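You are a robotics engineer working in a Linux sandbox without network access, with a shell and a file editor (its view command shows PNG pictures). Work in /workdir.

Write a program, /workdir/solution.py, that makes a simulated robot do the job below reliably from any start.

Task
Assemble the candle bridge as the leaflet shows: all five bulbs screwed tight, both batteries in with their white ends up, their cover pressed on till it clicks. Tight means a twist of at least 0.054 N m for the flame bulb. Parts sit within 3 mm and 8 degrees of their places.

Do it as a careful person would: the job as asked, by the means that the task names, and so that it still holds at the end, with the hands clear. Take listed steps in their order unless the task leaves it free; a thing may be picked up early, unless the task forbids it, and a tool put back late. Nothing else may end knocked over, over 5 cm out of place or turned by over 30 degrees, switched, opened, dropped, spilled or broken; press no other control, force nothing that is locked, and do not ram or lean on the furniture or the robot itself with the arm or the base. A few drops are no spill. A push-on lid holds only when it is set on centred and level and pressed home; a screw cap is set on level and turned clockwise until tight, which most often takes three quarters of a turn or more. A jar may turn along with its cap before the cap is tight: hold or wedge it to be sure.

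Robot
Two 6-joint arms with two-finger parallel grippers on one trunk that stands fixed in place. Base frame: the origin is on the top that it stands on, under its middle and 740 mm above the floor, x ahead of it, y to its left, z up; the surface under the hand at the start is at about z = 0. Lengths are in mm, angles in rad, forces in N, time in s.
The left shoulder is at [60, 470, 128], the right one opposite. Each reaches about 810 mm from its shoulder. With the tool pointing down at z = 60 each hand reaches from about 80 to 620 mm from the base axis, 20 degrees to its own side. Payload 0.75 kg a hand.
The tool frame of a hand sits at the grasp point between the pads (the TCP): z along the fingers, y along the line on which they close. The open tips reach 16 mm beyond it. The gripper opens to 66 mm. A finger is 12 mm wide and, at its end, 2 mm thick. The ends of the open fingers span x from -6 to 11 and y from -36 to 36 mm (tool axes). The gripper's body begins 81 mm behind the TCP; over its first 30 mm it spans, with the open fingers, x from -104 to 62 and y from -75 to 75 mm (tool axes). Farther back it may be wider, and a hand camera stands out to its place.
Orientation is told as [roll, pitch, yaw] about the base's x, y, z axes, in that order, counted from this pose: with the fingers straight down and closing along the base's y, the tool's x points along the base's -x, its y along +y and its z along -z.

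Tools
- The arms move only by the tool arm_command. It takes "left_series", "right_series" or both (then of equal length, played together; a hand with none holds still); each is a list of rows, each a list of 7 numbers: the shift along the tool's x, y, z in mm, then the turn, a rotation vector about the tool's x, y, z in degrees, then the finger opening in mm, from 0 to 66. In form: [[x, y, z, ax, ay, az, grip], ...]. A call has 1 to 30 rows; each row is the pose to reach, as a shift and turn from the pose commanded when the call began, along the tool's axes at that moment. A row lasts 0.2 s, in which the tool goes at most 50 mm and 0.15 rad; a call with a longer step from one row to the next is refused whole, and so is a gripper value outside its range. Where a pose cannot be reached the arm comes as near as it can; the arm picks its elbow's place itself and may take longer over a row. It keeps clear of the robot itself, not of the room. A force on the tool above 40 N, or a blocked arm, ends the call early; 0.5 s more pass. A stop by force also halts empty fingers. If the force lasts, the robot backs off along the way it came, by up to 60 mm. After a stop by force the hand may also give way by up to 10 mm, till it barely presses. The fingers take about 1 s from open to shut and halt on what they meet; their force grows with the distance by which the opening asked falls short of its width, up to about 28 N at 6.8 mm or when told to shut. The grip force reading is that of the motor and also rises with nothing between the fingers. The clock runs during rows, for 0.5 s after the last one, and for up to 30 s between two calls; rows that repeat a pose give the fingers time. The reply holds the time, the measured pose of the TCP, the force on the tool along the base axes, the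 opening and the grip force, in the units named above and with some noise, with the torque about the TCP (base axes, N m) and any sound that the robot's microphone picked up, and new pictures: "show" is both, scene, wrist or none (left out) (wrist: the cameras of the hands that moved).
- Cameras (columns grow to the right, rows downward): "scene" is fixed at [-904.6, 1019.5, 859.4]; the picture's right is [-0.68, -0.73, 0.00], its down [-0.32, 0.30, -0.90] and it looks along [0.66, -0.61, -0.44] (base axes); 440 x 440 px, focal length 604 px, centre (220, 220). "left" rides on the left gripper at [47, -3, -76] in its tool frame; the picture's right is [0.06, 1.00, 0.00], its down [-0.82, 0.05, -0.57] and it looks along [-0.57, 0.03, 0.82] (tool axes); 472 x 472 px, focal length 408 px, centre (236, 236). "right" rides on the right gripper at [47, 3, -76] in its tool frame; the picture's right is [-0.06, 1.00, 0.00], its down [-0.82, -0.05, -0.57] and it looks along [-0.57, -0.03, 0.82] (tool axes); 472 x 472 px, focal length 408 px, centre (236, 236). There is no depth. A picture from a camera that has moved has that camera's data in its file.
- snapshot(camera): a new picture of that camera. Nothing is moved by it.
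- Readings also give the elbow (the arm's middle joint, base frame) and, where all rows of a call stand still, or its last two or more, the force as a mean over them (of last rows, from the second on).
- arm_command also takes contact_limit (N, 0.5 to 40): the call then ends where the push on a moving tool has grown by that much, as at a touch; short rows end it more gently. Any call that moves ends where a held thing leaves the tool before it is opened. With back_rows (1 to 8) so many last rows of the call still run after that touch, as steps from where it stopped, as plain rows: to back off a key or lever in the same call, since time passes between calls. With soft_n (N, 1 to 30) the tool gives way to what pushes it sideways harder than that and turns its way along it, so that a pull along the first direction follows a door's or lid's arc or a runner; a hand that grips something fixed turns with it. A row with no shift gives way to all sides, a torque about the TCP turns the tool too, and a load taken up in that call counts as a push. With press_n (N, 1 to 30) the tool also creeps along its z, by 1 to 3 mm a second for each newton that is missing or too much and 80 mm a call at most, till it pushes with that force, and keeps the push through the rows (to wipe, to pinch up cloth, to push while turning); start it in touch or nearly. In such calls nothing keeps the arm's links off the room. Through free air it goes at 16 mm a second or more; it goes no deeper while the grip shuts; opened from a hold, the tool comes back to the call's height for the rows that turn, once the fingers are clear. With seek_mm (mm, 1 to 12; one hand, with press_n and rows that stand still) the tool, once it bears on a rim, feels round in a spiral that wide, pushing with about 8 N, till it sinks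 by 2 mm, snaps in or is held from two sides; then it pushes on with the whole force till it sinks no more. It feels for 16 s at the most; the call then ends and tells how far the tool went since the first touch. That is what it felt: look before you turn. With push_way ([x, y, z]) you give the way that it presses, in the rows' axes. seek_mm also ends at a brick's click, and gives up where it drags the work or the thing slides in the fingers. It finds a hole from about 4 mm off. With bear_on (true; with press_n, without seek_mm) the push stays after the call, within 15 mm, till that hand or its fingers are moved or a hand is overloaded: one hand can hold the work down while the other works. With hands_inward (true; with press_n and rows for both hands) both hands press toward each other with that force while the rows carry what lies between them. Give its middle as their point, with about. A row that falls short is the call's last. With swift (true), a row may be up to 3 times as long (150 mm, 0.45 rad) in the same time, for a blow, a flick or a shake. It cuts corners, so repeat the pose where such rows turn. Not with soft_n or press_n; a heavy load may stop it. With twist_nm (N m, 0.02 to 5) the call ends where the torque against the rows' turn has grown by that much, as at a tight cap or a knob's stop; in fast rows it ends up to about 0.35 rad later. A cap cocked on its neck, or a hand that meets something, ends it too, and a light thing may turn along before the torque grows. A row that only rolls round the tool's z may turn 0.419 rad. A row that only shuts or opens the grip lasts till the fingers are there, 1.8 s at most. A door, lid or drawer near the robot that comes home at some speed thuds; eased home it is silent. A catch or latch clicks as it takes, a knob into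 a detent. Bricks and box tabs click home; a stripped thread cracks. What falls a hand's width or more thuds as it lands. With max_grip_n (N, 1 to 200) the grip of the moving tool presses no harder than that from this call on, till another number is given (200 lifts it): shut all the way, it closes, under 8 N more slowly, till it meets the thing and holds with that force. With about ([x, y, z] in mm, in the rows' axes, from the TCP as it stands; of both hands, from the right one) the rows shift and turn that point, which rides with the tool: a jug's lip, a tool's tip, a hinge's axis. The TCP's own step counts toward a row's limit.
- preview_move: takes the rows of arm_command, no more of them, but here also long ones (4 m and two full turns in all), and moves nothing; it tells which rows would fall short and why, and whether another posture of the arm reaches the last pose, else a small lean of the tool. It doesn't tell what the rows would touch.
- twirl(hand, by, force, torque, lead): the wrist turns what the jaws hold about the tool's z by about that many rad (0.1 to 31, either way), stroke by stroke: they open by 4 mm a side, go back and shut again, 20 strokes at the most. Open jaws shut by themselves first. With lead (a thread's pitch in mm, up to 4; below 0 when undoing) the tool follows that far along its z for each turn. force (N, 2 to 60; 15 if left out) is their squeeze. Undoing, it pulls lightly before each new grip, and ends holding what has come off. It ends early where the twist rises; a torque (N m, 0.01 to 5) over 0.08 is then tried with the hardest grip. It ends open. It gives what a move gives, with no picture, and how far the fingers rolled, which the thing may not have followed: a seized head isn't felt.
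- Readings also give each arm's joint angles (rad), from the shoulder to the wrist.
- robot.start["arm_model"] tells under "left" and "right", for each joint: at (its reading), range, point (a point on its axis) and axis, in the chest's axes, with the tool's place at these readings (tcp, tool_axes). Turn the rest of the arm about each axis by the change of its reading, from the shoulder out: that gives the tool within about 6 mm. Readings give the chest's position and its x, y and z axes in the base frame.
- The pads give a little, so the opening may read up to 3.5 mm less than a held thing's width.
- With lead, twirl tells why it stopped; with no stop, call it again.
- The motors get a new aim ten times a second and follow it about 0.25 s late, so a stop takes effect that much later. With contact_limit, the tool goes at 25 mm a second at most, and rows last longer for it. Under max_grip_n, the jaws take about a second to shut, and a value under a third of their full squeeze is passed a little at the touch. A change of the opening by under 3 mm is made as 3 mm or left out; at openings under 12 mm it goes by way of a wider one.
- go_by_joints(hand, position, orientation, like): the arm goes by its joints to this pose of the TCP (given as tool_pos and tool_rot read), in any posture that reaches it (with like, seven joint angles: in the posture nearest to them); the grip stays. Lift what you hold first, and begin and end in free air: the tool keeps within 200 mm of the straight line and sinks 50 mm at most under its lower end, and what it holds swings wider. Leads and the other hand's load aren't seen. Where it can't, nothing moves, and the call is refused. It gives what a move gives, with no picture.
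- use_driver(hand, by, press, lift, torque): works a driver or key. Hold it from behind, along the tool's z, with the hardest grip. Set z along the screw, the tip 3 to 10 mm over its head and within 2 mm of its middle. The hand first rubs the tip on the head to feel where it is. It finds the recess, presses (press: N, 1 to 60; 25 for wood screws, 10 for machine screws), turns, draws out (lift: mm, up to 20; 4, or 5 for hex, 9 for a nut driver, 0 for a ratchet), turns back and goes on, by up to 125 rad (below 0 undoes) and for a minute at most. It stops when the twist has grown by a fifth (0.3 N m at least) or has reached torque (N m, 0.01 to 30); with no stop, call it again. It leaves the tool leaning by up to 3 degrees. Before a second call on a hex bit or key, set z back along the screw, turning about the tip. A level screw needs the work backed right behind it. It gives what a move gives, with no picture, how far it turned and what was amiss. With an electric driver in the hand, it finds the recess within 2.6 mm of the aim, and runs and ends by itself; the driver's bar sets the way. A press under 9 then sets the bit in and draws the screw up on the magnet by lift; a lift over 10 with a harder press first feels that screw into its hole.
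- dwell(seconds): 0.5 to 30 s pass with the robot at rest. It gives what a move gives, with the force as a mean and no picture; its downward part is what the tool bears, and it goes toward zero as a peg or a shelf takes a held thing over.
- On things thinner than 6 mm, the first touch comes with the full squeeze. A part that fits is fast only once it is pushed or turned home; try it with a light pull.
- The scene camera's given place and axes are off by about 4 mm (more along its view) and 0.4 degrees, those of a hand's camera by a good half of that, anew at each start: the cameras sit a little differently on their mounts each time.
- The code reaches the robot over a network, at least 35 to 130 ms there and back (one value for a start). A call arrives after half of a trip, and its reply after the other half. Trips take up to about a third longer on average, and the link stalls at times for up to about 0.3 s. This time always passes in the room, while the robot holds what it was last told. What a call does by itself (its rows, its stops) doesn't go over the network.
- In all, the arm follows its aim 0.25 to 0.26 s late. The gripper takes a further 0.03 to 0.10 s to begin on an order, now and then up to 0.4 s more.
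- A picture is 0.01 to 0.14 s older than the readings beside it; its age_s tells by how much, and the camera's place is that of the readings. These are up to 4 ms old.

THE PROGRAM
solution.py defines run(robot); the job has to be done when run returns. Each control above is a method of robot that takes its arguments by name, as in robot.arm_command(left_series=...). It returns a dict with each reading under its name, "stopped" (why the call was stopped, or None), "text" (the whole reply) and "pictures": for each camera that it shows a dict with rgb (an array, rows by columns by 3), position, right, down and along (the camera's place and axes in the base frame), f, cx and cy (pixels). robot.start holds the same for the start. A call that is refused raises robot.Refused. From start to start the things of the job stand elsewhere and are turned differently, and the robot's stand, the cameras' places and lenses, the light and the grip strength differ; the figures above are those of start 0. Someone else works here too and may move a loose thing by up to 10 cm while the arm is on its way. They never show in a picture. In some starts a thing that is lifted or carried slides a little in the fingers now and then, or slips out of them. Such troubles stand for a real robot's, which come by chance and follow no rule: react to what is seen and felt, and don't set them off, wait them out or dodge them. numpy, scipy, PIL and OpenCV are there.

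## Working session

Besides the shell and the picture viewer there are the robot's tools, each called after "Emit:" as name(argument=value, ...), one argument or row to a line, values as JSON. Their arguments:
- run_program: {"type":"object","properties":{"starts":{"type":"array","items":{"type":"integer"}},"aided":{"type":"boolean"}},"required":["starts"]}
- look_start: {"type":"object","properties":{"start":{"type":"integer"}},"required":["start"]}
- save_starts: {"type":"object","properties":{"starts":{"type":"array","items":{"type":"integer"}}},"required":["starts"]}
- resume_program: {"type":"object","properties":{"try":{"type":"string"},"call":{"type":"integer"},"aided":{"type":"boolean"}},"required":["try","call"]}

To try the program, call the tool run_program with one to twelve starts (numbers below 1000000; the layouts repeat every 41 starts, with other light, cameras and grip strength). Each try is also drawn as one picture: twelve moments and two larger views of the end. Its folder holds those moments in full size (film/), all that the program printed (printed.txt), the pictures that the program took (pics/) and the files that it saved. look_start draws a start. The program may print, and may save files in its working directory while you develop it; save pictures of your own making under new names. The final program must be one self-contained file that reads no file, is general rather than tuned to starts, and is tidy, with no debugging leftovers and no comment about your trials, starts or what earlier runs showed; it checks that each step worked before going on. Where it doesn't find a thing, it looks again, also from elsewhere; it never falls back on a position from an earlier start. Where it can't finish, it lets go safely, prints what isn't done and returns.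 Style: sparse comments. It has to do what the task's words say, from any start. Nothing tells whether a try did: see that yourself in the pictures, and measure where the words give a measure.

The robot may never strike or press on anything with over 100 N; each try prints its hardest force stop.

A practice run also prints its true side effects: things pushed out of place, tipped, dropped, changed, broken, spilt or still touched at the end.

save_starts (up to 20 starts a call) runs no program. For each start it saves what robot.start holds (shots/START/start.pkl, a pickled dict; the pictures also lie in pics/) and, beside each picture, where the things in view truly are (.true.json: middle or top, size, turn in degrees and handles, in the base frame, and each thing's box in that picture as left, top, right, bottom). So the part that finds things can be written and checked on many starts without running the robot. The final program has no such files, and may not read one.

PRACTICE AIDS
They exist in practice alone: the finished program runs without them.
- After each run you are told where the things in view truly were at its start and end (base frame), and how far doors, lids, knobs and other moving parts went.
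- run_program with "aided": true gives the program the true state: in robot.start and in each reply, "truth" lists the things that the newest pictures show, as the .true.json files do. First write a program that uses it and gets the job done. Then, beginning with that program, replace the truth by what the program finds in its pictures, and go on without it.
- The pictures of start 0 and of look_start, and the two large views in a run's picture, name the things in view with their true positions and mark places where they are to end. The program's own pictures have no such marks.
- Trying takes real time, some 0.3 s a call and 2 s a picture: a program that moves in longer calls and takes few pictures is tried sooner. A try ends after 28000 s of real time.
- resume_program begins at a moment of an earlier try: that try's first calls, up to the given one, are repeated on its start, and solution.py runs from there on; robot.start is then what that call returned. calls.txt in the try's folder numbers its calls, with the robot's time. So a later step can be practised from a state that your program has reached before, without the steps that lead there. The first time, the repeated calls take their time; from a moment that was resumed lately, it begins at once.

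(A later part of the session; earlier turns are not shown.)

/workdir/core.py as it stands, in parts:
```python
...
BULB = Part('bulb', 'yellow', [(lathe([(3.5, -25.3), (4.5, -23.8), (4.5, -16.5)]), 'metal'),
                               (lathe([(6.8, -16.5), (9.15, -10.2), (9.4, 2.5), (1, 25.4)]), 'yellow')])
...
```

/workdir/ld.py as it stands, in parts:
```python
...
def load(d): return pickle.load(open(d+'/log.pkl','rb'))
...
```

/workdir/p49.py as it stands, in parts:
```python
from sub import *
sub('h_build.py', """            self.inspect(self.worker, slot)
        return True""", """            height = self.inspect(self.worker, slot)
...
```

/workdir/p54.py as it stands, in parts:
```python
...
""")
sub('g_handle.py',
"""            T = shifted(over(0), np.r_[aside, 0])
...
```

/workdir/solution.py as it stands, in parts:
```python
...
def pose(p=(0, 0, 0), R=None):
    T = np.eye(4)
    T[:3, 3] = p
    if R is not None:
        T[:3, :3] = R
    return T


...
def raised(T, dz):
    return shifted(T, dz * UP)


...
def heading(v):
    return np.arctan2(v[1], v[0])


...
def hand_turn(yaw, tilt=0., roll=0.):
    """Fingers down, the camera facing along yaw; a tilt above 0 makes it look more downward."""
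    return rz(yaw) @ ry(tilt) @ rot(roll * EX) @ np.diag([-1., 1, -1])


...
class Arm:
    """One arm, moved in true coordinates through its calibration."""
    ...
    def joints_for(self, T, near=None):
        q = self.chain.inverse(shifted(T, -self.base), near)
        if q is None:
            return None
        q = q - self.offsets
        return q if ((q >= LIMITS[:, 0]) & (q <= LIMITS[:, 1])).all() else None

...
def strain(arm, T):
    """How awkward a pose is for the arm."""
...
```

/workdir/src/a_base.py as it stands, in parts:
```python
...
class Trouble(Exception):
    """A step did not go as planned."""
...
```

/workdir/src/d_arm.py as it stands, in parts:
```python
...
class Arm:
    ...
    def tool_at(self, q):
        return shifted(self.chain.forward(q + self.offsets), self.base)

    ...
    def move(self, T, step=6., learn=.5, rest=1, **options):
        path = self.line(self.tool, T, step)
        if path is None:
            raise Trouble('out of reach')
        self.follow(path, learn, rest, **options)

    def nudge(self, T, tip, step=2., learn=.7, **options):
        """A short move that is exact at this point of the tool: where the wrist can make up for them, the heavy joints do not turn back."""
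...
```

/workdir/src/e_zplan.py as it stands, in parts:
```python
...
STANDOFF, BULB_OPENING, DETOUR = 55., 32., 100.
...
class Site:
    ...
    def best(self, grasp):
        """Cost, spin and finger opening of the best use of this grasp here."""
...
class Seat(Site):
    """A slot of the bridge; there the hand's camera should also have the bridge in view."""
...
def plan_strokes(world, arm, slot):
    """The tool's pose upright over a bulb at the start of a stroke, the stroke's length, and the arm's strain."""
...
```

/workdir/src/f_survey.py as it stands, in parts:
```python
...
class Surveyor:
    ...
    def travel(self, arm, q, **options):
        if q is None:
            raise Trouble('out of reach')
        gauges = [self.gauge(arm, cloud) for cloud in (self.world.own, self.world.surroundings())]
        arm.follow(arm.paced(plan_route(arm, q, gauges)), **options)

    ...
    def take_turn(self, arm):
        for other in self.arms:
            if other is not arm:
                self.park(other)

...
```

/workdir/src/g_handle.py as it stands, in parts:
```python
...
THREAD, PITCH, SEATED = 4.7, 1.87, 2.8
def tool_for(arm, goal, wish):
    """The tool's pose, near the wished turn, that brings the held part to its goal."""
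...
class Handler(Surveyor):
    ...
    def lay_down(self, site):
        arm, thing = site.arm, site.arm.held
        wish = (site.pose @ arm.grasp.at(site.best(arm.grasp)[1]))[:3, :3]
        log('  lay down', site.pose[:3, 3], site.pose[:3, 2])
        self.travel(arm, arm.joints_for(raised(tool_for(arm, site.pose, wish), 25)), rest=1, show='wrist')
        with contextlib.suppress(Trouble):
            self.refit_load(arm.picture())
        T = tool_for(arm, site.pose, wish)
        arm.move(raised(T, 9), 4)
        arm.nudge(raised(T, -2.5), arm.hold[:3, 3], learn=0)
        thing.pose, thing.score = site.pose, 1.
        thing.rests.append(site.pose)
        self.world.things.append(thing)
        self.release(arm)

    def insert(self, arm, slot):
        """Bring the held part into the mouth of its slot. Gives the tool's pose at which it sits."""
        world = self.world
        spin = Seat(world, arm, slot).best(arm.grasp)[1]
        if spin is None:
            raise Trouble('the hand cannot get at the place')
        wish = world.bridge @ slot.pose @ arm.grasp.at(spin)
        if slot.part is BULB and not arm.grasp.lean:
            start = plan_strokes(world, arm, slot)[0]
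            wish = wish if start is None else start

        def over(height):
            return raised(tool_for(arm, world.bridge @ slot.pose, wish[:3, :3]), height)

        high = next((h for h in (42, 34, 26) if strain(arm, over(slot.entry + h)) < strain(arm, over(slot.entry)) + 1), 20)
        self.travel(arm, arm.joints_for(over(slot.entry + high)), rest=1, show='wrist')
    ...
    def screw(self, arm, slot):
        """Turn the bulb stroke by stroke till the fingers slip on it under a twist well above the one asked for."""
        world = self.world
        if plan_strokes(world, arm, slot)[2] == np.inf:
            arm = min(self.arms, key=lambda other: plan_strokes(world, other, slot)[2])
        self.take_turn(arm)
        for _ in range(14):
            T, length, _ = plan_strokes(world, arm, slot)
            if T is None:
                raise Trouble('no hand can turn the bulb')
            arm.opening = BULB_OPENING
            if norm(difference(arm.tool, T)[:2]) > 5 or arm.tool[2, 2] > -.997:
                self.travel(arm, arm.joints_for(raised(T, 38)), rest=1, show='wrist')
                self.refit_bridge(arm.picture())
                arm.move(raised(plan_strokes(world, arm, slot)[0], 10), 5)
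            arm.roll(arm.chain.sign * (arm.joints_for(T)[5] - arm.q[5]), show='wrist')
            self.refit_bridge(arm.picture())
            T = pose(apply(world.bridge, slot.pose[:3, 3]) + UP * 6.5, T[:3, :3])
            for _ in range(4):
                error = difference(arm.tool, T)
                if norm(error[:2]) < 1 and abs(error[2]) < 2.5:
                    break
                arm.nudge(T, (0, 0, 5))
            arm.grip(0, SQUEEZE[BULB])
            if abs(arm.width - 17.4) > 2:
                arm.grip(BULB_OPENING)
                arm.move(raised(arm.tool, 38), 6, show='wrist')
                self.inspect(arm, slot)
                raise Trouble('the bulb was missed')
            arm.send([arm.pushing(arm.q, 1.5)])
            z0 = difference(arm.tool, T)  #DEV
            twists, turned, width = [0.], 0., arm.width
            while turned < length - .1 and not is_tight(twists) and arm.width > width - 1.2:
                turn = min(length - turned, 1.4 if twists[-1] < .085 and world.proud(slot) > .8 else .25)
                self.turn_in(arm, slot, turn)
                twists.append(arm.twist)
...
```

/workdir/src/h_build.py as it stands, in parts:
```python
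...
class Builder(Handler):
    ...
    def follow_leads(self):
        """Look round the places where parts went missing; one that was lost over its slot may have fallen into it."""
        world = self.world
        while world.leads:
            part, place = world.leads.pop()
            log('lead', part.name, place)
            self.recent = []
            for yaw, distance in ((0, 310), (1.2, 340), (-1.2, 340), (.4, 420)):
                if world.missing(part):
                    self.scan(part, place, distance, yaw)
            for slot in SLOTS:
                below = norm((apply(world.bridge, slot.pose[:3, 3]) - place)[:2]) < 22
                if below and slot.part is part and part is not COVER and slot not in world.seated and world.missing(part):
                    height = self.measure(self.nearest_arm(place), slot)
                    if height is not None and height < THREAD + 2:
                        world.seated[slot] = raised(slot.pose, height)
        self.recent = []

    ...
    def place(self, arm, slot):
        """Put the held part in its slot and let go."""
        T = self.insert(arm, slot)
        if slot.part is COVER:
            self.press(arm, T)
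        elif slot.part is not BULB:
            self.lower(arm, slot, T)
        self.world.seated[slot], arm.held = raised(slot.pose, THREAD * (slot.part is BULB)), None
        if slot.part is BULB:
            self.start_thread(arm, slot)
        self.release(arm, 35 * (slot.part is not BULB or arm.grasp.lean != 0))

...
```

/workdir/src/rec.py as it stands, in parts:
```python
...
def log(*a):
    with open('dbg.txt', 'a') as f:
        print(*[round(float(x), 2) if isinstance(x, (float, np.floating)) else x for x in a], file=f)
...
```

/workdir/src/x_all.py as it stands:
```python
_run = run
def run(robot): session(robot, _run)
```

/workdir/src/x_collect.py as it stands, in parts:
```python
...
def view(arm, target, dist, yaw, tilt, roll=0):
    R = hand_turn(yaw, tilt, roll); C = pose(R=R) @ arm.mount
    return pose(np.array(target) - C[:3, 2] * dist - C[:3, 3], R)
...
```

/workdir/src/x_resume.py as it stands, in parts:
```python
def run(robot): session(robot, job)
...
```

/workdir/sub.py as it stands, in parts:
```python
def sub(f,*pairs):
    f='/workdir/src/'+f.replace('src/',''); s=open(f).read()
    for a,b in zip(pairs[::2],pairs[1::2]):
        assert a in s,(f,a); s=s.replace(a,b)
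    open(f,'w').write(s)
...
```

```bash
cd /workdir && cat src/e_zplan.py
```

```text
# --------------------------------------------------------- choosing grasps

# Where along its axis a part is held, and how far the fingertips reach past that point.
HOLDS = {BATTERY: ((18, 6), (17, 4), (15, 2.3)), COVER: ((4, 9), (2, 5)), COLLAR: ((0, 4.2), (0, 2.5)),
         SLEEVE: ((12, 11), (10, 5.5), (6, 3)), BULB: ((-2, 9), (-2, 4), (-1, 2.3))}
SQUEEZE = {BATTERY: 20, COVER: 28, COLLAR: 20, SLEEVE: 14, BULB: 20}
# At these leans the hand's camera looks along the part and cannot tell its tilt.
END_ON = {BATTERY: (25, 50), SLEEVE: (25, 50), BULB: (5, 50)}
LEANS = np.array([0, 10, 20, 30, 38, 45, 52, 62, 75, 90, 105, 120, 135]) * DEG
SPINS = np.arange(24) * 15 * DEG
STANDOFF, BULB_OPENING, DETOUR = 55., 32., 100.


class Grasp:
    """A way to hold a part, but for the spin about the part's axis. A skewed one only serves to move a lying part."""

    def __init__(self, part, lean, hold, lengthwise=False, skew=0.):
        self.lean = lean
        height, depth = HOLDS[part][hold]
        self.width = 2 * (part.reach if lengthwise else part.radius * abs(np.cos(skew)) + part.half * abs(np.sin(skew)))
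        self.narrowest = 11 if skew else self.width
        self.spins = SPINS if part.round else np.array([0, PI]) + lengthwise * PI / 2
        R = hand_turn(0, lean) @ rz(skew)
        self.pose = pose(UP * height * (abs(lean) < 1.3) - R @ [0 if part is BULB and not lean else PAD_X, 0, TIP - depth], R)
        self.cost = 3 * abs(lean) + .6 * hold + .5 * lengthwise + 6 * (skew != 0) + 4 * (part is BULB and lean != 0)
        if part in END_ON and END_ON[part][0] < lean / DEG < END_ON[part][1]:
            self.cost += 2.5

    def fits(self, width, slack):
        """Whether fingers that have closed to this width may hold the part."""
        return self.narrowest - slack < width + 1.2 < self.width + slack

    def at(self, spin):
        return pose(R=rz(spin)) @ self.pose

    def opening(self, slack):
        return min(self.width + slack, 66)


@functools.cache
def grasps(part):
    found = [Grasp(part, lean, hold, lengthwise) for lean in np.r_[LEANS, -LEANS[1:]]
             for hold in range(len(HOLDS[part])) for lengthwise in {False, not part.round}]
    if part.half > 2 * part.radius:
        found += [Grasp(part, lean * DEG, 1, skew=skew * DEG) for lean in (90, 70, 110) for skew in (45, 90, 135, -45, -90, -135)]
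    return sorted(found, key=lambda grasp: grasp.cost)


def backed(T, distance):
    return shifted(T, -distance * T[:3, 2])


def strain(arm, T):
    """How awkward a pose is for the arm."""
    q = arm.joints_for(T)
    if q is None:
        return np.inf
    margin = np.minimum(q - LIMITS[:, 0], LIMITS[:, 1] - q)
    if margin.min() < .05:
        return np.inf
    return 12 * (np.maximum([.2, .2, .75, .3, .3, .4] - margin, 0) ** 2).sum() + .15 * abs(q[5]) + .3 * abs(q[3])


class Site:
    """A place where a part is taken up or put down. Rates the hand's poses there."""

    def __init__(self, world, arm, T, without=None, rise=None):
        self.world, self.arm, self.pose, self.rise = world, arm, T, rise
        cloud = world.obstacles(without)
        self.cloud = cloud[norm(cloud - T[:3, 3]) < 340]
        self.gauges, self.rated = {}, {}

    def gauge(self, opening):
        if opening not in self.gauges:
            self.gauges[opening] = Gauge(self.world, self.cloud, opening)
        return self.gauges[opening]

    def risk(self, T, opening):
        """The cost of a pose that is near the arm's foot, or like one that has failed."""
        berth = 25
        if norm((T[:3, 3] - self.arm.chain.shoulder)[:2]) < 240:
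            berth = min(self.arm.berth(backed(T, distance), width) for distance, width in ((0, opening), (26, opening), (STANDOFF, 66)))
        likeness = [1 - norm(((T - P) * [1.2, 1.2, 1.2, .015]).ravel()) for P in self.world.failures]
        return (np.inf if berth < -14 else max(25 - berth, 0) ** 2 / 40) + 3 * sum(max(like, 0) for like in likeness)

    def rate(self, T, opening, limit, least=1.2):
        if T[2, 2] > -.53 or abs(T[2, 1]) > .55:
            return np.inf
        if self.rise is None:
            way = [backed(T, 20), backed(T, STANDOFF), raised(T, 25)]
        else:
            way = [raised(T, self.rise / 2), raised(T, self.rise)]
        gauge, cost, gap, extra = self.gauge(opening), 0, 40, self.risk(T, opening)
        for P in [T] + way:
            cost = max(cost, extra + strain(self.arm, P))
            if cost + 9 / gap >= limit or (P is T and gauge.height(T) < 2 * least - 1.2):
                return np.inf
            gap = min(gap, gauge.gap(P))
            if gap <= least:
                return np.inf
        return cost + 9 / gap

    def best(self, grasp):
        """Cost, spin and finger opening of the best use of this grasp here."""
        if grasp not in self.rated:
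            best = (np.inf, None, None)
            for slack, extra in ((14, 0), (7, 1.)) if self.rise is None else ((6, 0),):
                for spin in grasp.spins:
                    cost = extra + self.rate(self.pose @ grasp.at(spin), grasp.opening(slack), best[0] - extra)
                    if cost < best[0]:
                        best = (cost, spin, grasp.opening(slack))
            self.rated[grasp] = best
        return self.rated[grasp]


class Seat(Site):
    """A slot of the bridge; there the hand's camera should also have the bridge in view."""

    def __init__(self, world, arm, slot):
        super().__init__(world, arm, world.bridge @ slot.pose, None, slot.entry + 10)
        self.marks = apply(world.bridge, bridge_points()[::40])

    def rate(self, T, opening, limit, least=1.2):
        X = apply(inv(raised(T, self.rise) @ self.arm.mount), self.marks)
        blindness = 5 * max(1 - (abs(X[:, :2]).max(1) < .55 * X[:, 2]).mean() / .1, 0)
        return blindness + super().rate(T, opening, limit - blindness, least)


def framings(part, T):
    """The equivalent poses of a part from which its grasps are reckoned."""
    R = T[:3, :3]
    if part.round and abs(R[2, 2]) < .95:
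        x = unit(UP - R[2, 2] * R[:, 2])
        R = np.c_[x, np.cross(R[:, 2], x), R[:, 2]]
    turns = [R, R @ ry(PI)] if part.reversible else [R]
    return [pose(T[:3, 3], R) for R in turns if R[2, 2] > -.5 or not part.reversible]


class Plan:
    """One arm's way to take a part from where it is to a target site."""

    def __init__(self, cost=np.inf, thing=None, start=None, grasp=None, spin=None, opening=None, target=None):
        self.cost, self.thing, self.start, self.grasp = cost, thing, start, grasp
        self.spin, self.opening, self.target = spin, opening, target


def sources(world, thing, arms, T):
    return [Site(world, arm, framed, thing) for arm in arms for framed in framings(thing.part, T)]


def plan_transfer(thing, origins, targets, limit=np.inf):
    """The cheapest plan from one of these sites to one of those, or None."""
    best = Plan(limit)
    for source, target in itertools.product(origins, targets):
        for grasp in grasps(thing.part) if source.arm is target.arm else ():
            if grasp.cost < best.cost and grasp.cost + source.best(grasp)[0] < best.cost:
                rating, spin, opening = source.best(grasp)
                cost = grasp.cost + rating + target.best(grasp)[0]
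                if cost < best.cost:
                    best = Plan(cost, thing, source.pose, grasp, spin, opening, target)
    return best if best.target else None


def free_spots(world, thing, arm):
    """Level places with room round them, the handiest for this arm first."""
    cloud = world.obstacles(thing)
    spots = np.array(list(itertools.product(np.arange(90., 520, 15), np.arange(-500., 501, 15), [0])))
    spots = spots[world.floor(spots, 32) == world.floor(spots, -32)]
    room = np.minimum(cKDTree(cloud[cloud[:, 2] < 120, :2]).query(spots[:, :2])[0], world.inset(spots))
    reach = norm(spots[:, :2] - arm.chain.shoulder[:2])
    cost = abs(reach - 370) / 40 + 300 / np.maximum(room, 1) + 9 * (room < 42)
    chosen = []
    for k in np.argsort(cost):
        if room[k] > 34 and len(chosen) < 5 and all(norm(spots[k] - spot) > 90 for spot in chosen):
            chosen.append(spots[k])
    return chosen


def resting_sites(world, thing, arm, aslant=False):
    """Sites at which this arm could put the part down, spot by spot. Set down aslant, it is left to tip over."""
    part = thing.part
    for spot in free_spots(world, thing, arm):
        radial = heading(spot - arm.chain.shoulder)
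        turns = [R for way in np.arange(4) * PI / 4 for R in postures(part, radial + way)
                 if R[2, 2] > -.5 and (R[2, 2] < .5 or (part is not BULB and not (part.round and way)))]
        turns = [rz(radial + way) @ ry(50 * DEG) for way in SPINS[::3]] if aslant else [R for R in turns if part is not COLLAR or R[2, 2] > .5]
        yield [Site(world, arm, rest(world, part, spot, R), thing, 25) for R in turns]


def ease(part, sites):
    """The cost of the plainest grasp that is possible at one of these sites."""
    return next((grasp.cost for grasp in grasps(part) if any(site.best(grasp)[0] < np.inf for site in sites)), np.inf)


def plan_staging(world, thing, arms, targets, limit=np.inf):
    """A plan to put the part down so that it can be taken straight to a target, or at least be taken more easily."""
    best = None
    for arm in arms:
        origins = sources(world, thing, [arm], thing.pose)
        if ease(thing.part, origins) < np.inf:
            for sites in resting_sites(world, thing, arm):
                for site in sites:
                    first = plan_transfer(thing, origins, [site], 2 * limit)
                    if first:
                        onward = sources(world, thing, arms, site.pose)
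                        cost = first.cost / 2 + 8 * sum(np.allclose(site.pose, T, atol=.3) for T in thing.rests)
                        second = plan_transfer(thing, onward, targets, limit - cost)
                        cost += second.cost if second else DETOUR + (8 * ease(thing.part, onward) if limit > DETOUR else 0)
                        if cost < limit:
                            best, limit = first, cost
                if best and limit < DETOUR:
                    return best
    return best


def plan_strokes(world, arm, slot):
    """The tool's pose upright over a bulb at the start of a stroke, the stroke's length, and the arm's strain."""
    at = apply(world.bridge, slot.pose[:3, 3]) + UP * 6.5
    q = arm.joints_for(pose(at, hand_turn(heading(at - arm.chain.shoulder))))
    if q is None:
        return None, 0, np.inf
    gauge = Gauge(world, world.obstacles(slot), BULB_OPENING)
    poses = [arm.tool_at(np.r_[q[:5], arm.chain.sign * roll]) for roll in np.arange(-2.7, 2.71, .15)]
    runs = [list(run) for free, run in itertools.groupby(poses, lambda T: gauge.gap(T) > 1.5) if free]
    run = max(runs, key=len, default=[])
    if len(run) < 8:
        return None, 0, np.inf
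    return run[0], .15 * (len(run) - 1), strain(arm, arm.tool_at(q))


# ------------------------------------------------------- moving the bridge

OVER_POSTS = 85.
BRIDGE_LOAD = [PLATE[0][0], np.vstack([P for P, _ in STEPS]), np.vstack([P for P, _ in HOLDER]),
               np.vstack([P for k in range(5) for P, _ in post(k, STEP_TOP[k])])]


def awkwardness(bridge):
    """How hard it is for the hands to reach all places of a bridge that stands like this."""
    posts = apply(bridge, np.c_[POST_X, np.full(5, POST_Y), np.zeros(5)])
    far = [norm(posts[:, :2] - (60, side)).max() for side in (470, -470)]
    return max(far[0] - 560, 0) / 10 + max(far[1] - 530, 0) / 4 + max(160 - norm(posts).min(), 0) / 4


def stands(bridge):
    """Poses to which the bridge may be moved, the best first."""
    def cost(T):
        return awkwardness(T) + .6 * abs(wrap(heading(T[:, 0]) - heading(bridge[:, 0]))) + norm(T[:3, 3] - bridge[:3, 3]) / 200

    choices = itertools.product((255, 245, 268, 232, 282), (-40, -25, -55, -10, -70, 5, -85), (15, 5, 25, -5, 35), (0, PI))
    return sorted((pose((x, y, 0), rz(turn * DEG + flip)) @ pose((0, -POST_Y, 0)) for x, y, turn, flip in choices), key=cost)


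def bridge_grips():
    for lean, step in ((0, 2), (.12, 2), (-.12, 2), (.24, 2), (-.24, 2)):
        for yaw in (0, PI):
            R = hand_turn(yaw, lean)
            yield pose((POST_X[step], POST_Y, STEP_TOP[step] - 5) - R @ [PAD_X, 0, 0], R)


def plan_haul(world, arms):
    """Arm, grip and way of the bridge to a good stand, as low over the table as the things round it allow."""
    cloud, start = world.obstacles(bridge=False), world.bridge
    hull = Gauge(world, cloud[norm(cloud - (280, 0, 0)) < 420], None, BRIDGE_LOAD)
    hand = Gauge(world, cloud, 66)
    around = Gauge(world, world.obstacles(), 66)
    holds = [(strain(arm, raised(start @ G, OVER_POSTS)) + 12 * norm(G[:2, 2]), arm, G) for G in bridge_grips() for arm in arms
             if min(around.gap(raised(start @ G, z)) for z in (0, 40, 80)) > 1.2]
    holds = [(arm, G) for cost, arm, G in sorted(holds, key=lambda hold: hold[0]) if cost < np.inf]
    loose = [(thing.part, thing.pose) for thing in world.things]
    tight = min(hull.gap(raised(start, 5)), 7) - 1

    def way(goal, height, via):
        turn = wrap(heading(goal[:, 0]) - heading(start[:, 0]))
        middle = (start[:3, 3] + goal[:3, 3]) / 2 if via is None else np.r_[via, 0]
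        keys = [np.r_[start[:2, 3], height, 0], np.r_[middle[:2], height, turn / 2 * (via is None)],
                np.r_[middle[:2], height, turn / (1 + (via is None))], np.r_[goal[:2, 3], height, turn]]
        keys = [np.r_[start[:3, 3], 0]] + keys
        points = [a + (b - a) * s for a, b in zip(keys, keys[1:])
                  for s in np.linspace(0, 1, int(max(norm((b - a)[:3]) / 12, abs(b - a)[3] / .07)) + 2)[1:] if abs(b - a).max() > 1e-6]
        return [pose(p[:3], rz(p[3]) @ start[:3, :3]) for p in points]

    goals = [T for T in stands(start) if hull.gap(T) > 8 and not world.floor(apply(T, BRIDGE_LOAD[0]), 6).any()
             and all(hull.gap(T, apply(P, part.points)) > 30 for part, P in loose)][:12]
    for height in (6, 16, 32, 50, 72):
        for goal, via in itertools.product(goals, (None, (265, -30), (265, 30), (240, -20), (290, -20), (265, -70))):
            path = way(goal, height, via)
            if all(hull.gap(T) > tight and hull.height(T) > 2 for T in path if T[2, 3] >= height):
                for arm, G in holds:
                    joints = [arm.joints_for(T @ G) for T in path + [raised(goal, OVER_POSTS + 5)]]
                    if (all(q is not None for q in joints) and abs(np.diff(joints, axis=0)).max() < .6
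                            and min(hand.gap(T @ G) for T in path) > 8):
                        return arm, G, path, goal
    raise Trouble('there is no way to move the bridge')
```

```bash
cd /workdir && cat src/f_survey.py; grep -n "out of reach" src/*.py; ls runs/055_start627 runs/055_start627/pics | tail -12
```

```text
# ------------------------------------------------------------------ survey

SWEEP = (130, 170), (300, 170), (480, 200), (520, 400), (350, 340), (330, 480), (190, 370)


class Surveyor:
    """Moves the hands about in free air and finds out where things are."""

    def __init__(self, robot):
        self.robot, self.world = robot, World()
        self.arms = [Arm(robot, side) for side in ('left', 'right')]
        self.recent, self.done, self.trouble = [], [], None
        self.searches = self.hauls = 0
        self.worker = self.arms[1]

    def gauge(self, arm, cloud):
        load = [] if arm.held is None else [apply(arm.hold, arm.held.part.points)]
        return Gauge(self.world, cloud, arm.width, load)

    def travel(self, arm, q, **options):
        if q is None:
            raise Trouble('out of reach')
        gauges = [self.gauge(arm, cloud) for cloud in (self.world.own, self.world.surroundings())]
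        arm.follow(arm.paced(plan_route(arm, q, gauges)), **options)

    def park(self, arm):
        q = arm.joints_for(pose((270, -arm.chain.sign * 370, 230), hand_turn(0)))
        if abs(q - arm.q).max() > .1:
            self.travel(arm, q)

    def take_turn(self, arm):
        for other in self.arms:
            if other is not arm:
                self.park(other)

    def look(self, arm, target, distance, *way, **options):
        self.take_turn(arm)
        gauge = self.gauge(arm, self.world.obstacles())
        self.travel(arm, plan_view(arm, gauge, np.array(target, float), distance, *way, **options), rest=1, show='wrist')
        return arm.picture()

    def sight_bridge(self, picture):
        """The bridge's pose in the camera's frame, or None."""
        guesses = match_bridge(picture, self.world.body, None, np.arange(24) * 15 * DEG)[:5]
        if self.world.bridge is not None:
            guesses = match_bridge(picture, self.world.body, self.world.bridge, (0, -.1, .1))[:1] + guesses
        for guess in guesses:
            fit = Fit(self.world.body, guess, [view_of(picture)], [40, 40, 20, .1, .1, .3], (20, 16, 12, 9, 6, 4, 2.5, 2.5), step=4)
            if fit.score > .68 and fit.count > 150:
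                return inv(picture.camera) @ fit.pose
        return None

    def search_bridge(self, arm):
        for x, y in ((280, -15), (340, 70), (340, -100), (200, 70), (200, -100), (420, 0)):
            picture = self.look(arm, (x, y, 30), 380, 0, .1, margin=40)
            seen = self.sight_bridge(picture)
            if seen is not None:
                return picture, seen
        raise Trouble('the bridge was not found')

    def calibrate(self):
        """Look at the bridge from many sides with each hand. Gives the pictures."""
        for _ in range(3):
            sightings, fingers = [], {}
            for arm in self.arms:
                sightings.append(self.search_bridge(arm))
                fingers[arm] = fit_fingers([sightings[-1][0]])
                self.world.bridge = calibrate(sightings, fingers)[0]
                for way in ((300, -1.6, .3, .15), (260, -.9, -.35, -.1), (320, -.3, .55, .1), (250, .3, .1, -.2),
                            (300, .9, -.35, .15), (280, 1.6, .4, -.1)):
                    picture = self.look(arm, apply(self.world.bridge, (0, 0, 50)), *way, margin=30)
                    seen = self.sight_bridge(picture)
                    if seen is not None:
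                        sightings.append((picture, seen))
                        self.world.bridge = calibrate(sightings, fingers)[0]
                fingers[arm] = fit_fingers([picture for picture, _ in sightings if picture.arm is arm])
                arm.calibrated = True
            self.world.bridge, worst = calibrate(sightings, fingers)
            log('calibration', len(sightings), worst, [f.score for f in fingers.values()], self.world.bridge[:2, 3])
            if worst < 8 and len(sightings) >= 11:
                return [picture for picture, _ in sightings]
        raise Trouble('the views of the bridge do not agree')

    def sweep(self, arm, yaw=0.):
        """Pictures of all of this arm's side of the table."""
        return [self.look(arm, (x, -arm.chain.sign * y, 10), 310, yaw, .15, margin=35) for x, y in SWEEP]

    def find_furniture(self, pictures):
        def refine(solids, T):
            return Fit(lambda eye: solids, T, [view_of(p) for p in pictures if norm(p.camera[:3, 3] - T[:3, 3]) < 500],
                       [5, 5, .01, 1e-4, 1e-4, .03], (16, 12, 9, 6, 4, 3), step=6).pose

        boards = []
        for sign, extras in ((1, PEGS), (-1, RACKS)):
            T = find_on_ground(pictures, ('wood', 'rack'), (-BOARD_X, BOARD_X), (-BOARD_Y, BOARD_Y), lambda P: P[..., 1] * sign > 0)
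            boards.append((refine([SLAB] + extras, T), extras))
        T = find_on_ground(pictures, ('white', 'red', 'dark'), (0, 90), (-210, 210), lambda P: (abs(P[..., 0] - 490) < 130) & (abs(P[..., 1]) < 200))
        self.world.furnish(boards, refine(LEAFLET, T))
        self.world.table = find_table(pictures)


src/a_base.py:123:        """Joint angles with the elbow up, or None where the pose is out of reach."""
src/d_arm.py:95:            self.fault = reply['stopped'] or next((key for key in reply if 'out of reach' in key), None)
src/d_arm.py:127:        """Joint path along a straight line, or None if a part of it is out of reach."""
src/d_arm.py:140:            raise Trouble('out of reach')
src/f_survey.py:22:            raise Trouble('out of reach')
454_right.json
454_right.png
456_left.json
456_left.png
464_left.json
464_left.png
465_left.json
465_left.png
469_left.json
469_left.png
472_left.json
472_left.png
```

```bash
cd /workdir && cat src/e_world.py
```

```text
# ------------------------------------------------------------------- world

@functools.cache
def part_points(part):
    return surface(part.solids, 2.5)


@functools.cache
def bridge_points():
    posts = [s for k in range(5) for s in post(k, STEP_TOP[k])[:2]]
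    return np.vstack([surface(PLATE[:1] + STEPS, 4.), surface(HOLDER + posts, 3.)])


class Thing:
    """A part and where it was last seen."""

    def __init__(self, part, T, score=1.):
        self.part, self.pose, self.score = part, T, score
        self.rests = []

    @property
    def at(self):
        return self.pose[:3, 3]


class World:
    """What is known of the table."""

    def __init__(self):
        self.bridge = self.leaflet = self.table = None
        self.boards, self.things, self.seated = [], [], {}
        self.leads, self.failures, self.bridge_lost = [], [], False
        unknown = [(box((400, 420), (-300, 300), (0, 60)), 'white'), (box((520, 540), (-300, 300), (60, 265)), 'white')]
        self.own = surface(TRUNK + KEEP_OUT, 12.)
        self.fixed = surface([(np.vstack([P for P, _ in unknown]), 'white')], 15.)

    def furnish(self, boards, leaflet):
        self.boards, self.leaflet = boards, leaflet
        corners = np.array([(-1, -1, 1), (1, -1, 1), (1, 1, 1), (-1, 1, 1)]) * [BOARD_X, BOARD_Y, 3]
        rim = np.linspace(corners, np.roll(corners, 1, 0), 100).reshape(-1, 3)
        self.fixed = np.vstack([apply(leaflet, surface(LEAFLET, 9.))] + [apply(T, np.vstack([surface(body, 3.), rim])) for T, body in boards])

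    def body(self, eye):
        return bridge_body(eye, self.seated)

    def proud(self, slot):
        return self.seated[slot][2, 3] - slot.pose[2, 3]

    def lose(self, thing):
        if thing in self.things:
            self.things.remove(thing)
            self.leads.append((thing.part, thing.at))

    def missing(self, part):
        return max(sum(slot.part is part for slot in SLOTS) - sum(kind is part for kind, _ in self.placed()), 0)

    def inset(self, P):
        """How far these places lie inside the table's edges."""
        return np.minimum(P[..., :2] - self.table[0], self.table[1] - P[..., :2]).min(-1)

    def floor(self, P, margin=0.):
        level = np.zeros(np.shape(P)[:-1])
        for T, _ in self.boards:
            level[(abs(apply(inv(T), P)[..., :2]) < [BOARD_X + margin, BOARD_Y + margin]).all(-1)] = BOARD_TOP
        return level

    def support(self, at):
        """The height of the table, board or bridge at this place."""
        local = apply(inv(self.bridge), at)[:2]
        tops = [P[:, 2].max() for P, _ in PLATE[:1] + STEPS if (abs(local - P[:, :2].mean(0)) < np.ptp(P[:, :2], axis=0) / 2).all()]
        return max(tops, default=self.floor(np.array([at]))[0])

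    def placed(self, without=None):
        """Kind and pose of all parts, loose or seated."""
        return ([(thing.part, thing.pose) for thing in self.things if thing is not without]
                + [(slot.part, self.bridge @ T) for slot, T in self.seated.items() if slot is not without])

    def surroundings(self, without=None, bridge=True):
        clouds = [self.fixed] + [apply(thing.pose, part_points(thing.part)) for thing in self.things if thing is not without]
        if bridge and self.bridge is not None:
            clouds += [apply(self.bridge @ T, part_points(slot.part)) for slot, T in self.seated.items() if slot is not without]
            clouds.append(apply(self.bridge, bridge_points()))
        return np.vstack(clouds)

    def obstacles(self, without=None, bridge=True):
        return np.vstack([self.own, self.surroundings(without, bridge)])


class Gauge:
    """Measures how near the hand, with what it holds, comes to the obstacles and to the floor."""

    def __init__(self, world, cloud, opening, load=()):
        solids = list(load) + ([] if opening is None else pair(FINGER, opening) + pair(KNUCKLE, opening) + PALM)
        self.world, self.cloud = world, self.prepared(cloud)
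        self.corners = np.vstack(solids)
        self.centres = np.array([(P.min(0) + P.max(0)) / 2 for P in solids])
        self.radii = np.array([norm(P - centre).max() + 40 for P, centre in zip(solids, self.centres)])
        faces = [np.vstack([ConvexHull(P).equations, np.c_[np.eye(3), -P.max(0)], np.c_[-np.eye(3), P.min(0)]]) for P in solids]
        self.faces = [np.unique(E.round(4), axis=0) for E in faces]

    @staticmethod
    def prepared(cloud):
        return np.ascontiguousarray(np.c_[cloud, np.ones(len(cloud)), (cloud ** 2).sum(1)].T, np.float32)

    def gap(self, T, cloud=None):
        cloud = self.cloud if cloud is None else self.prepared(cloud)
        centres, back = apply(T, self.centres), inv(T)
        spheres = np.c_[-2 * centres, (centres ** 2).sum(1) - self.radii ** 2, np.ones(len(centres))]
        gap = 40.
        for faces, near in zip(self.faces, np.float32(spheres) @ cloud < 0):
            near = np.flatnonzero(near)
            if len(near):
                gap = min(gap, (np.float32(faces @ back) @ cloud[:4].take(near, 1)).max(0).min())
        return gap

    def height(self, T):
        P = apply(T, self.corners)
        return (P[:, 2] - self.world.floor(P, 4)).min()

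    def room(self, T):
        return min(self.gap(T), self.height(T))


def plan_hop(arm, start, goal, gauges):
    """The freest way up, across and down between two joint points, and how much room it lacks.

    Near its ends a way may be as tight as they are, for each gauge by itself.
    """
    ends = [arm.tool_at(start), arm.tool_at(goal)]
    rooms = np.array([[gauge.room(T) for T in ends] for gauge in gauges])

    def lifted(q, level, pull):
        T = arm.tool_at(q)
        inward = unit((arm.chain.shoulder - T[:3, 3]) * [1, 1, 0])
        return arm.joints_for(shifted(T, UP * max(level - T[2, 3], 0) + pull * inward), q)

    def lacking(points):
        lacks = np.zeros(len(gauges))
            for s in np.linspace(0, 1, int(abs(b - a).max() / .04) + 2)[1:]:
                T = arm.tool_at(a + (b - a) * s)
                needs = (rooms - 1 + [.25 * norm(T[:3, 3] - end[:3, 3]) for end in ends]).min(1).clip(max=22)
                lacks = np.maximum(lacks, needs - [gauge.room(T) for gauge in gauges])
                if norm(lacks) > best[0]:
                    return np.inf
        return norm(lacks)

    best = (np.inf, [])
    low = min(T[2, 3] for T in ends)
    for rise, pull in sorted(itertools.product((0, 40, 80, 120, 170, 220), (0, 50, 120, -70)), key=lambda w: w[0] + 1.5 * abs(w[1])):
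        tops = [lifted(q, low + rise, pull) for q in (start, goal)]
        if all(q is not None for q in tops):
            steps = [lifted(q, min(low + rise, T[2, 3] + 30), 0) for q, T in zip((start, goal), ends)]
            points = [q for q in (start, steps[0], tops[0], tops[1], steps[1], goal) if q is not None]
            lack = lacking(points)
            if lack < best[0]:
                best = (lack, points)
            if lack == 0:
                break
    return best


def plan_route(arm, goal, gauges):
    """Joint points from where the arm is to the goal, if need be by way of a place high in the open."""
    start = np.clip(arm.q, LIMITS[:, 0] + .01, LIMITS[:, 1] - .01)
    lack, points = plan_hop(arm, start, goal, gauges)
    for (x, y), roll in itertools.product(((270, 90), (250, 200), (290, 370)), (goal[5], start[5])):
        if lack > 3:
            hub = np.r_[arm.joints_for(pose((x, -arm.chain.sign * y, 240), hand_turn(-arm.chain.sign)))[:5], roll]
            hops = plan_hop(arm, start, hub, gauges), plan_hop(arm, hub, goal, gauges)
            if max(hops[0][0], hops[1][0], *(22 - gauge.room(arm.tool_at(hub)) for gauge in gauges)) < lack:
                lack, points = max(hops[0][0], hops[1][0]), hops[0][1] + hops[1][1]
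    if lack > 3 or min(g.room(arm.tool_at(q)) for g in gauges for q in (start, goal)) < -2:  #DEV
        log('NOTE route', lack, [round(float(g.room(arm.tool_at(q))), 1) for g in gauges for q in (start, goal)])
    if lack > 12:
        raise Trouble('no free way for the arm')
    return [a + (b - a) * s for a, b in zip(points, points[1:]) for s in np.arange(1, 7) / 6]


def plan_view(arm, gauge, target, distance, yaw=0., tilt=0., roll=0., margin=20.):
    """Joints for the free view of the target that is nearest to the one wished for; yaw counts from the arm's own way."""
    radial = heading(np.asarray(target) - arm.chain.shoulder)
    changes = itertools.product((0, .3, -.3, .6, -.6, 1, -1, 1.5, -1.5, 2.2, -2.2), (0, -.15, .15, -.3, .3, -.5, .5, -.8), (0, 25, -25, 55, -55, 95, -95, 150))
    for turn, lean, back in sorted(changes, key=lambda c: abs(c[0]) + 2.5 * abs(c[1]) + abs(c[2]) / 70):
        R = hand_turn(radial + yaw + turn, tilt + lean, roll)
        T = pose(target - R @ (arm.mount[:3, 2] * (distance + back) + arm.mount[:3, 3]), R)
        q = arm.joints_for(T)
        if q is not None and q[2] > .62 and distance + back > 125 and -.6 < tilt + lean < .9 and gauge.room(T) >= margin:
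            return q
    raise Trouble('no free view')
```

```bash
cd /workdir && cat > t70.py <<'E'
import numpy as np, pickle, solution as S
from solution import *
class R: pass
r=R(); r.start=pickle.load(open('shots/0/start.pkl','rb'))
arms=[Arm(r,s) for s in ('left','right')]
for (x,y,z) in ((126,-98,109),(180,-85,127),(235,-72,145),(290,-61,127),(344,-48,109),(360,-20,109),(370,-10,109),(310,-25,127)):
    at=np.array([x,y,z+6.5])
    out=[]
    for arm in arms:
        T=pose(at,hand_turn(heading(at-arm.chain.shoulder)))
        out.append([round(float(strain(arm,raised(T,h))),1) if arm.joints_for(raised(T,h)) is not None else None for h in (0,20,28,38)])
    print((x,y,z),out)
E
python3 t70.py
```

```text
(126, -98, 109) [[inf, None, None, None], [0.0, 0.0, 0.0, 0.0]]
(180, -85, 127) [[None, None, None, None], [0.0, 0.0, 0.0, 0.0]]
(235, -72, 145) [[None, None, None, None], [0.0, 0.0, 0.0, 0.0]]
(290, -61, 127) [[None, None, None, None], [0.0, 0.0, 0.0, 0.0]]
(344, -48, 109) [[None, None, None, None], [0.0, 0.1, 0.2, 0.3]]
(360, -20, 109) [[None, None, None, None], [1.1, 1.7, 2.0, 2.5]]
(370, -10, 109) [[inf, None, None, None], [2.5, 3.6, 4.2, 5.3]]
(310, -25, 127) [[3.4, 5.3, inf, None], [0.1, 0.4, 0.5, 0.7]]
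```

```bash
cd /workdir && python3 - <<'E'
from sub import sub
sub('e_zplan.py', "STANDOFF, BULB_OPENING, DETOUR = 55., 32., 100.", "STANDOFF, OVER_BULB, BULB_OPENING, DETOUR = 55., 38., 32., 100.",
 "    return run[0], .15 * (len(run) - 1), strain(arm, arm.tool_at(q))", "    return run[0], .15 * (len(run) - 1), max(strain(arm, raised(arm.tool_at(q), z)) for z in (0, OVER_BULB))")
sub('g_handle.py', """        if plan_strokes(world, arm, slot)[2] == np.inf:
            arm = min(self.arms, key=lambda other: plan_strokes(world, other, slot)[2])
        self.take_turn(arm)
""", """        arm = min(self.arms, key=lambda one: (plan_strokes(world, one, slot)[2] + 3 * (one is not arm) + 2 * self.goes[one, slot], one is not arm))
        self.goes[arm, slot] += 1
        self.take_turn(arm)
""",
"self.travel(arm, arm.joints_for(raised(T, 38)), rest=1, show='wrist')", "self.travel(arm, arm.joints_for(raised(T, OVER_BULB)), rest=1, show='wrist')",
"""                arm.move(raised(arm.tool, 38), 6, show='wrist')
                self.inspect""", """                arm.move(raised(arm.tool, OVER_BULB), 6, show='wrist')
                self.inspect""",
"""                arm.move(raised(arm.tool, 38), 6, show='wrist')
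                return arm""", """                arm.move(raised(arm.tool, OVER_BULB), 6, show='wrist')
                return arm""",
"""        wish = (site.pose @ arm.grasp.at(site.best(arm.grasp)[1]))[:3, :3]
        log('  lay down', site.pose[:3, 3], site.pose[:3, 2])
        self.travel(arm, arm.joints_for(raised(tool_for(arm, site.pose, wish), 25)), rest=1, show='wrist')
""", """        wish = site.pose @ arm.grasp.at(site.best(arm.grasp)[1])
        log('  lay down', site.pose[:3, 3], site.pose[:3, 2])
        self.world.failures.append(wish)
        self.travel(arm, arm.joints_for(raised(tool_for(arm, site.pose, wish[:3, :3]), 25)), rest=1, show='wrist')
""",
"""        T = tool_for(arm, site.pose, wish)
        arm.move(raised(T, 9), 4)
        arm.nudge(raised(T, -2.5), arm.hold[:3, 3], learn=0)
""", """        T = tool_for(arm, site.pose, wish[:3, :3])
        arm.move(raised(T, 9), 4)
        arm.nudge(raised(T, -2.5), arm.hold[:3, 3], learn=0)
        self.world.failures.pop()
""")
sub('f_survey.py', "        self.searches = self.hauls = 0\n", "        self.searches = self.hauls = 0\n        self.goes = collections.Counter()\n")
E
grep -n "failures" src/*.py; cat src/rec.py; cat src/x_resume.py
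```

```text
src/e_world.py:32:        self.leads, self.failures, self.bridge_lost = [], [], False
src/e_zplan.py:85:        likeness = [1 - norm(((T - P) * [1.2, 1.2, 1.2, .015]).ravel()) for P in self.world.failures]
src/g_handle.py:86:        world.failures.append(plan.start @ G)
src/g_handle.py:122:        world.failures.pop()
src/g_handle.py:135:        self.world.failures.append(wish)
src/g_handle.py:142:        self.world.failures.pop()


import pickle as _pickle, time as _time, traceback as _tb
class Recorder:
    def __init__(s, robot):
        s._r = robot; s.start = robot.start; s.Refused = robot.Refused; s.log = [('start', {}, robot.start)]; s.states = {}; s.first = 0
    def __getattr__(s, name):
        def call(**kw):
            try: o = getattr(s._r, name)(**kw)
            except s.Refused as e:
                s.log.append((name, kw, str(e))); raise
            s.log.append((name, kw, o)); return o
        return call
    def save(s):
        _pickle.dump(s.log, open('log.pkl', 'wb')); _pickle.dump(s.states, open('states.pkl', 'wb'))
np.set_printoptions(precision=2, suppress=True, linewidth=170)
def log(*a):
    with open('dbg.txt', 'a') as f:
        print(*[round(float(x), 2) if isinstance(x, (float, np.floating)) else x for x in a], file=f)
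def session(robot, fn):
    robot = Recorder(robot); t = _time.time()
    try: fn(robot)
    except Exception: log(_tb.format_exc()); print(_tb.format_exc().splitlines()[-1])
    finally: robot.save(); log('real', _time.time() - t, 'cpu', _time.process_time())
def checkpoint(s, robot):
    w = s.world; n = len(robot.log) - 1 + robot.first
    st = dict(arms=[(a.errors, a.command, a.opening, a.held and PARTS.index(a.held.part), a.hold) for a in s.arms], bridge=w.bridge, boards=w.boards, table=w.table, leaflet=w.leaflet,
              things=[(PARTS.index(t.part), t.pose) for t in w.things], seated={SLOTS.index(k): T for k, T in w.seated.items()}, call=n, casts=[a.cast.copy() for a in s.arms])
    robot.states[n] = st; log('CHECKPOINT', n)
def restore(s, robot):
    import base64
    st = _pickle.loads(base64.b64decode(STATE)); w = s.world; robot.first = st['call']
    for a, (e, c, o, held, hold) in zip(s.arms, st['arms']):
        a.tune(e); a.calibrated = True; a.ways = np.ones(6); a.command, a.opening, a.hold = c, o, hold
        a.held = None if held is None else Thing(PARTS[held], pose())
    for a, c in zip(s.arms, st.get('casts', ())): a.cast = c
    w.table = st.get('table', np.array([(-60, -545), (640, 545)])); w.bridge = st['bridge']; w.furnish(st['boards'], st['leaflet'])
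    w.things = [Thing(PARTS[k], T) for k, T in st['things']]; w.seated = {SLOTS[k]: T for k, T in st['seated'].items()}
_peeks = []
def peek(cond, name, p, solids, hidden=None):
    if not cond or len(_peeks) > 60: return
    im = p.rgb[:, :, ::-1].astype(np.uint8).copy()
    X, u, n, own, other = p.contour(solids, p.hidden if hidden is None else hidden, 3)
    if len(u):
        sh, cl = p.edges(u, n, own, other, 2.5)
        for a, e, c in zip(u, sh, cl): cv2.circle(im, tuple(np.int32(a * 16)), 10, (0, 255, 0) if abs(e) < .8 and c > .15 else (255, 0, 255), -1, 16, 4)
    _peeks.append(name); f = 'peek_%02d_%s.png' % (len(_peeks), name); cv2.imwrite(f, im); log('      peek', f)
def run(robot): session(robot, job)
def job(robot):
    s = Builder(robot); restore(s, robot); w = s.world
    try:
        for slot in SLOTS[:8]:
            if slot not in w.seated: s.persist(lambda: s.fit(slot), 8)
        print('done')
    except Trouble as t: print(t)
```

```bash
cd /workdir && python3 - <<'E'
from sub import sub
sub('e_zplan.py', '''    """A place where a part is taken up or put down. Rates the hand's poses there."""

''', '''    """A place where a part is taken up or put down. Rates the hand's poses there."""

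    patience = 0

''',
'''        return (np.inf if berth < -14 else max(25 - berth, 0) ** 2 / 40) + 3 * sum(max(like, 0) for like in likeness)
''', '''        failed = sum(max(like, 0) for like in likeness)
        return (np.inf if berth < -14 else max(25 - berth, 0) ** 2 / 40) + 3 * max(failed - self.patience, 0)
''',
'''    """A slot of the bridge; there the hand's camera should also have the bridge in view."""

''', '''    """A slot of the bridge; there the hand's camera should also have the bridge in view."""

    patience = 1

''')
sub('g_handle.py', '''    def insert(self, arm, slot):
        """Bring the held part into the mouth of its slot. Gives the tool's pose at which it sits."""
        world = self.world
        spin = Seat(world, arm, slot).best(arm.grasp)[1]
        if spin is None:
            raise Trouble('the hand cannot get at the place')
        wish = world.bridge @ slot.pose @ arm.grasp.at(spin)
''', '''    def insert(self, arm, slot, wish):
        """Bring the held part into the mouth of its slot. Gives the tool's pose at which it sits."""
        world = self.world
''')
sub('h_build.py', '''        T = self.insert(arm, slot)
''', '''        world = self.world
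        spin = Seat(world, arm, slot).best(arm.grasp)[1]
        if spin is None:
            raise Trouble('the hand cannot get at the place')
        wish = world.bridge @ slot.pose @ arm.grasp.at(spin)
        world.failures.append(wish)
        T = self.insert(arm, slot, wish)
''', '''        self.world.seated[slot], arm.held = raised(slot.pose, THREAD * (slot.part is BULB)), None
''', '''        world.failures.pop()
        world.seated[slot], arm.held = raised(slot.pose, THREAD * (slot.part is BULB)), None
''')
E
./build.sh x_all.py; python3 -c "import solution"; grep -n "self.insert\|\.insert(" src/*.py
```

```text
src/d_arm.py:110:            commands.insert(0, preload)
src/h_build.py:129:        T = self.insert(arm, slot, wish)
src/x_one.py:15:        s.pick(thing, plan); T = s.insert(plan, slot); arm = plan.arm
```

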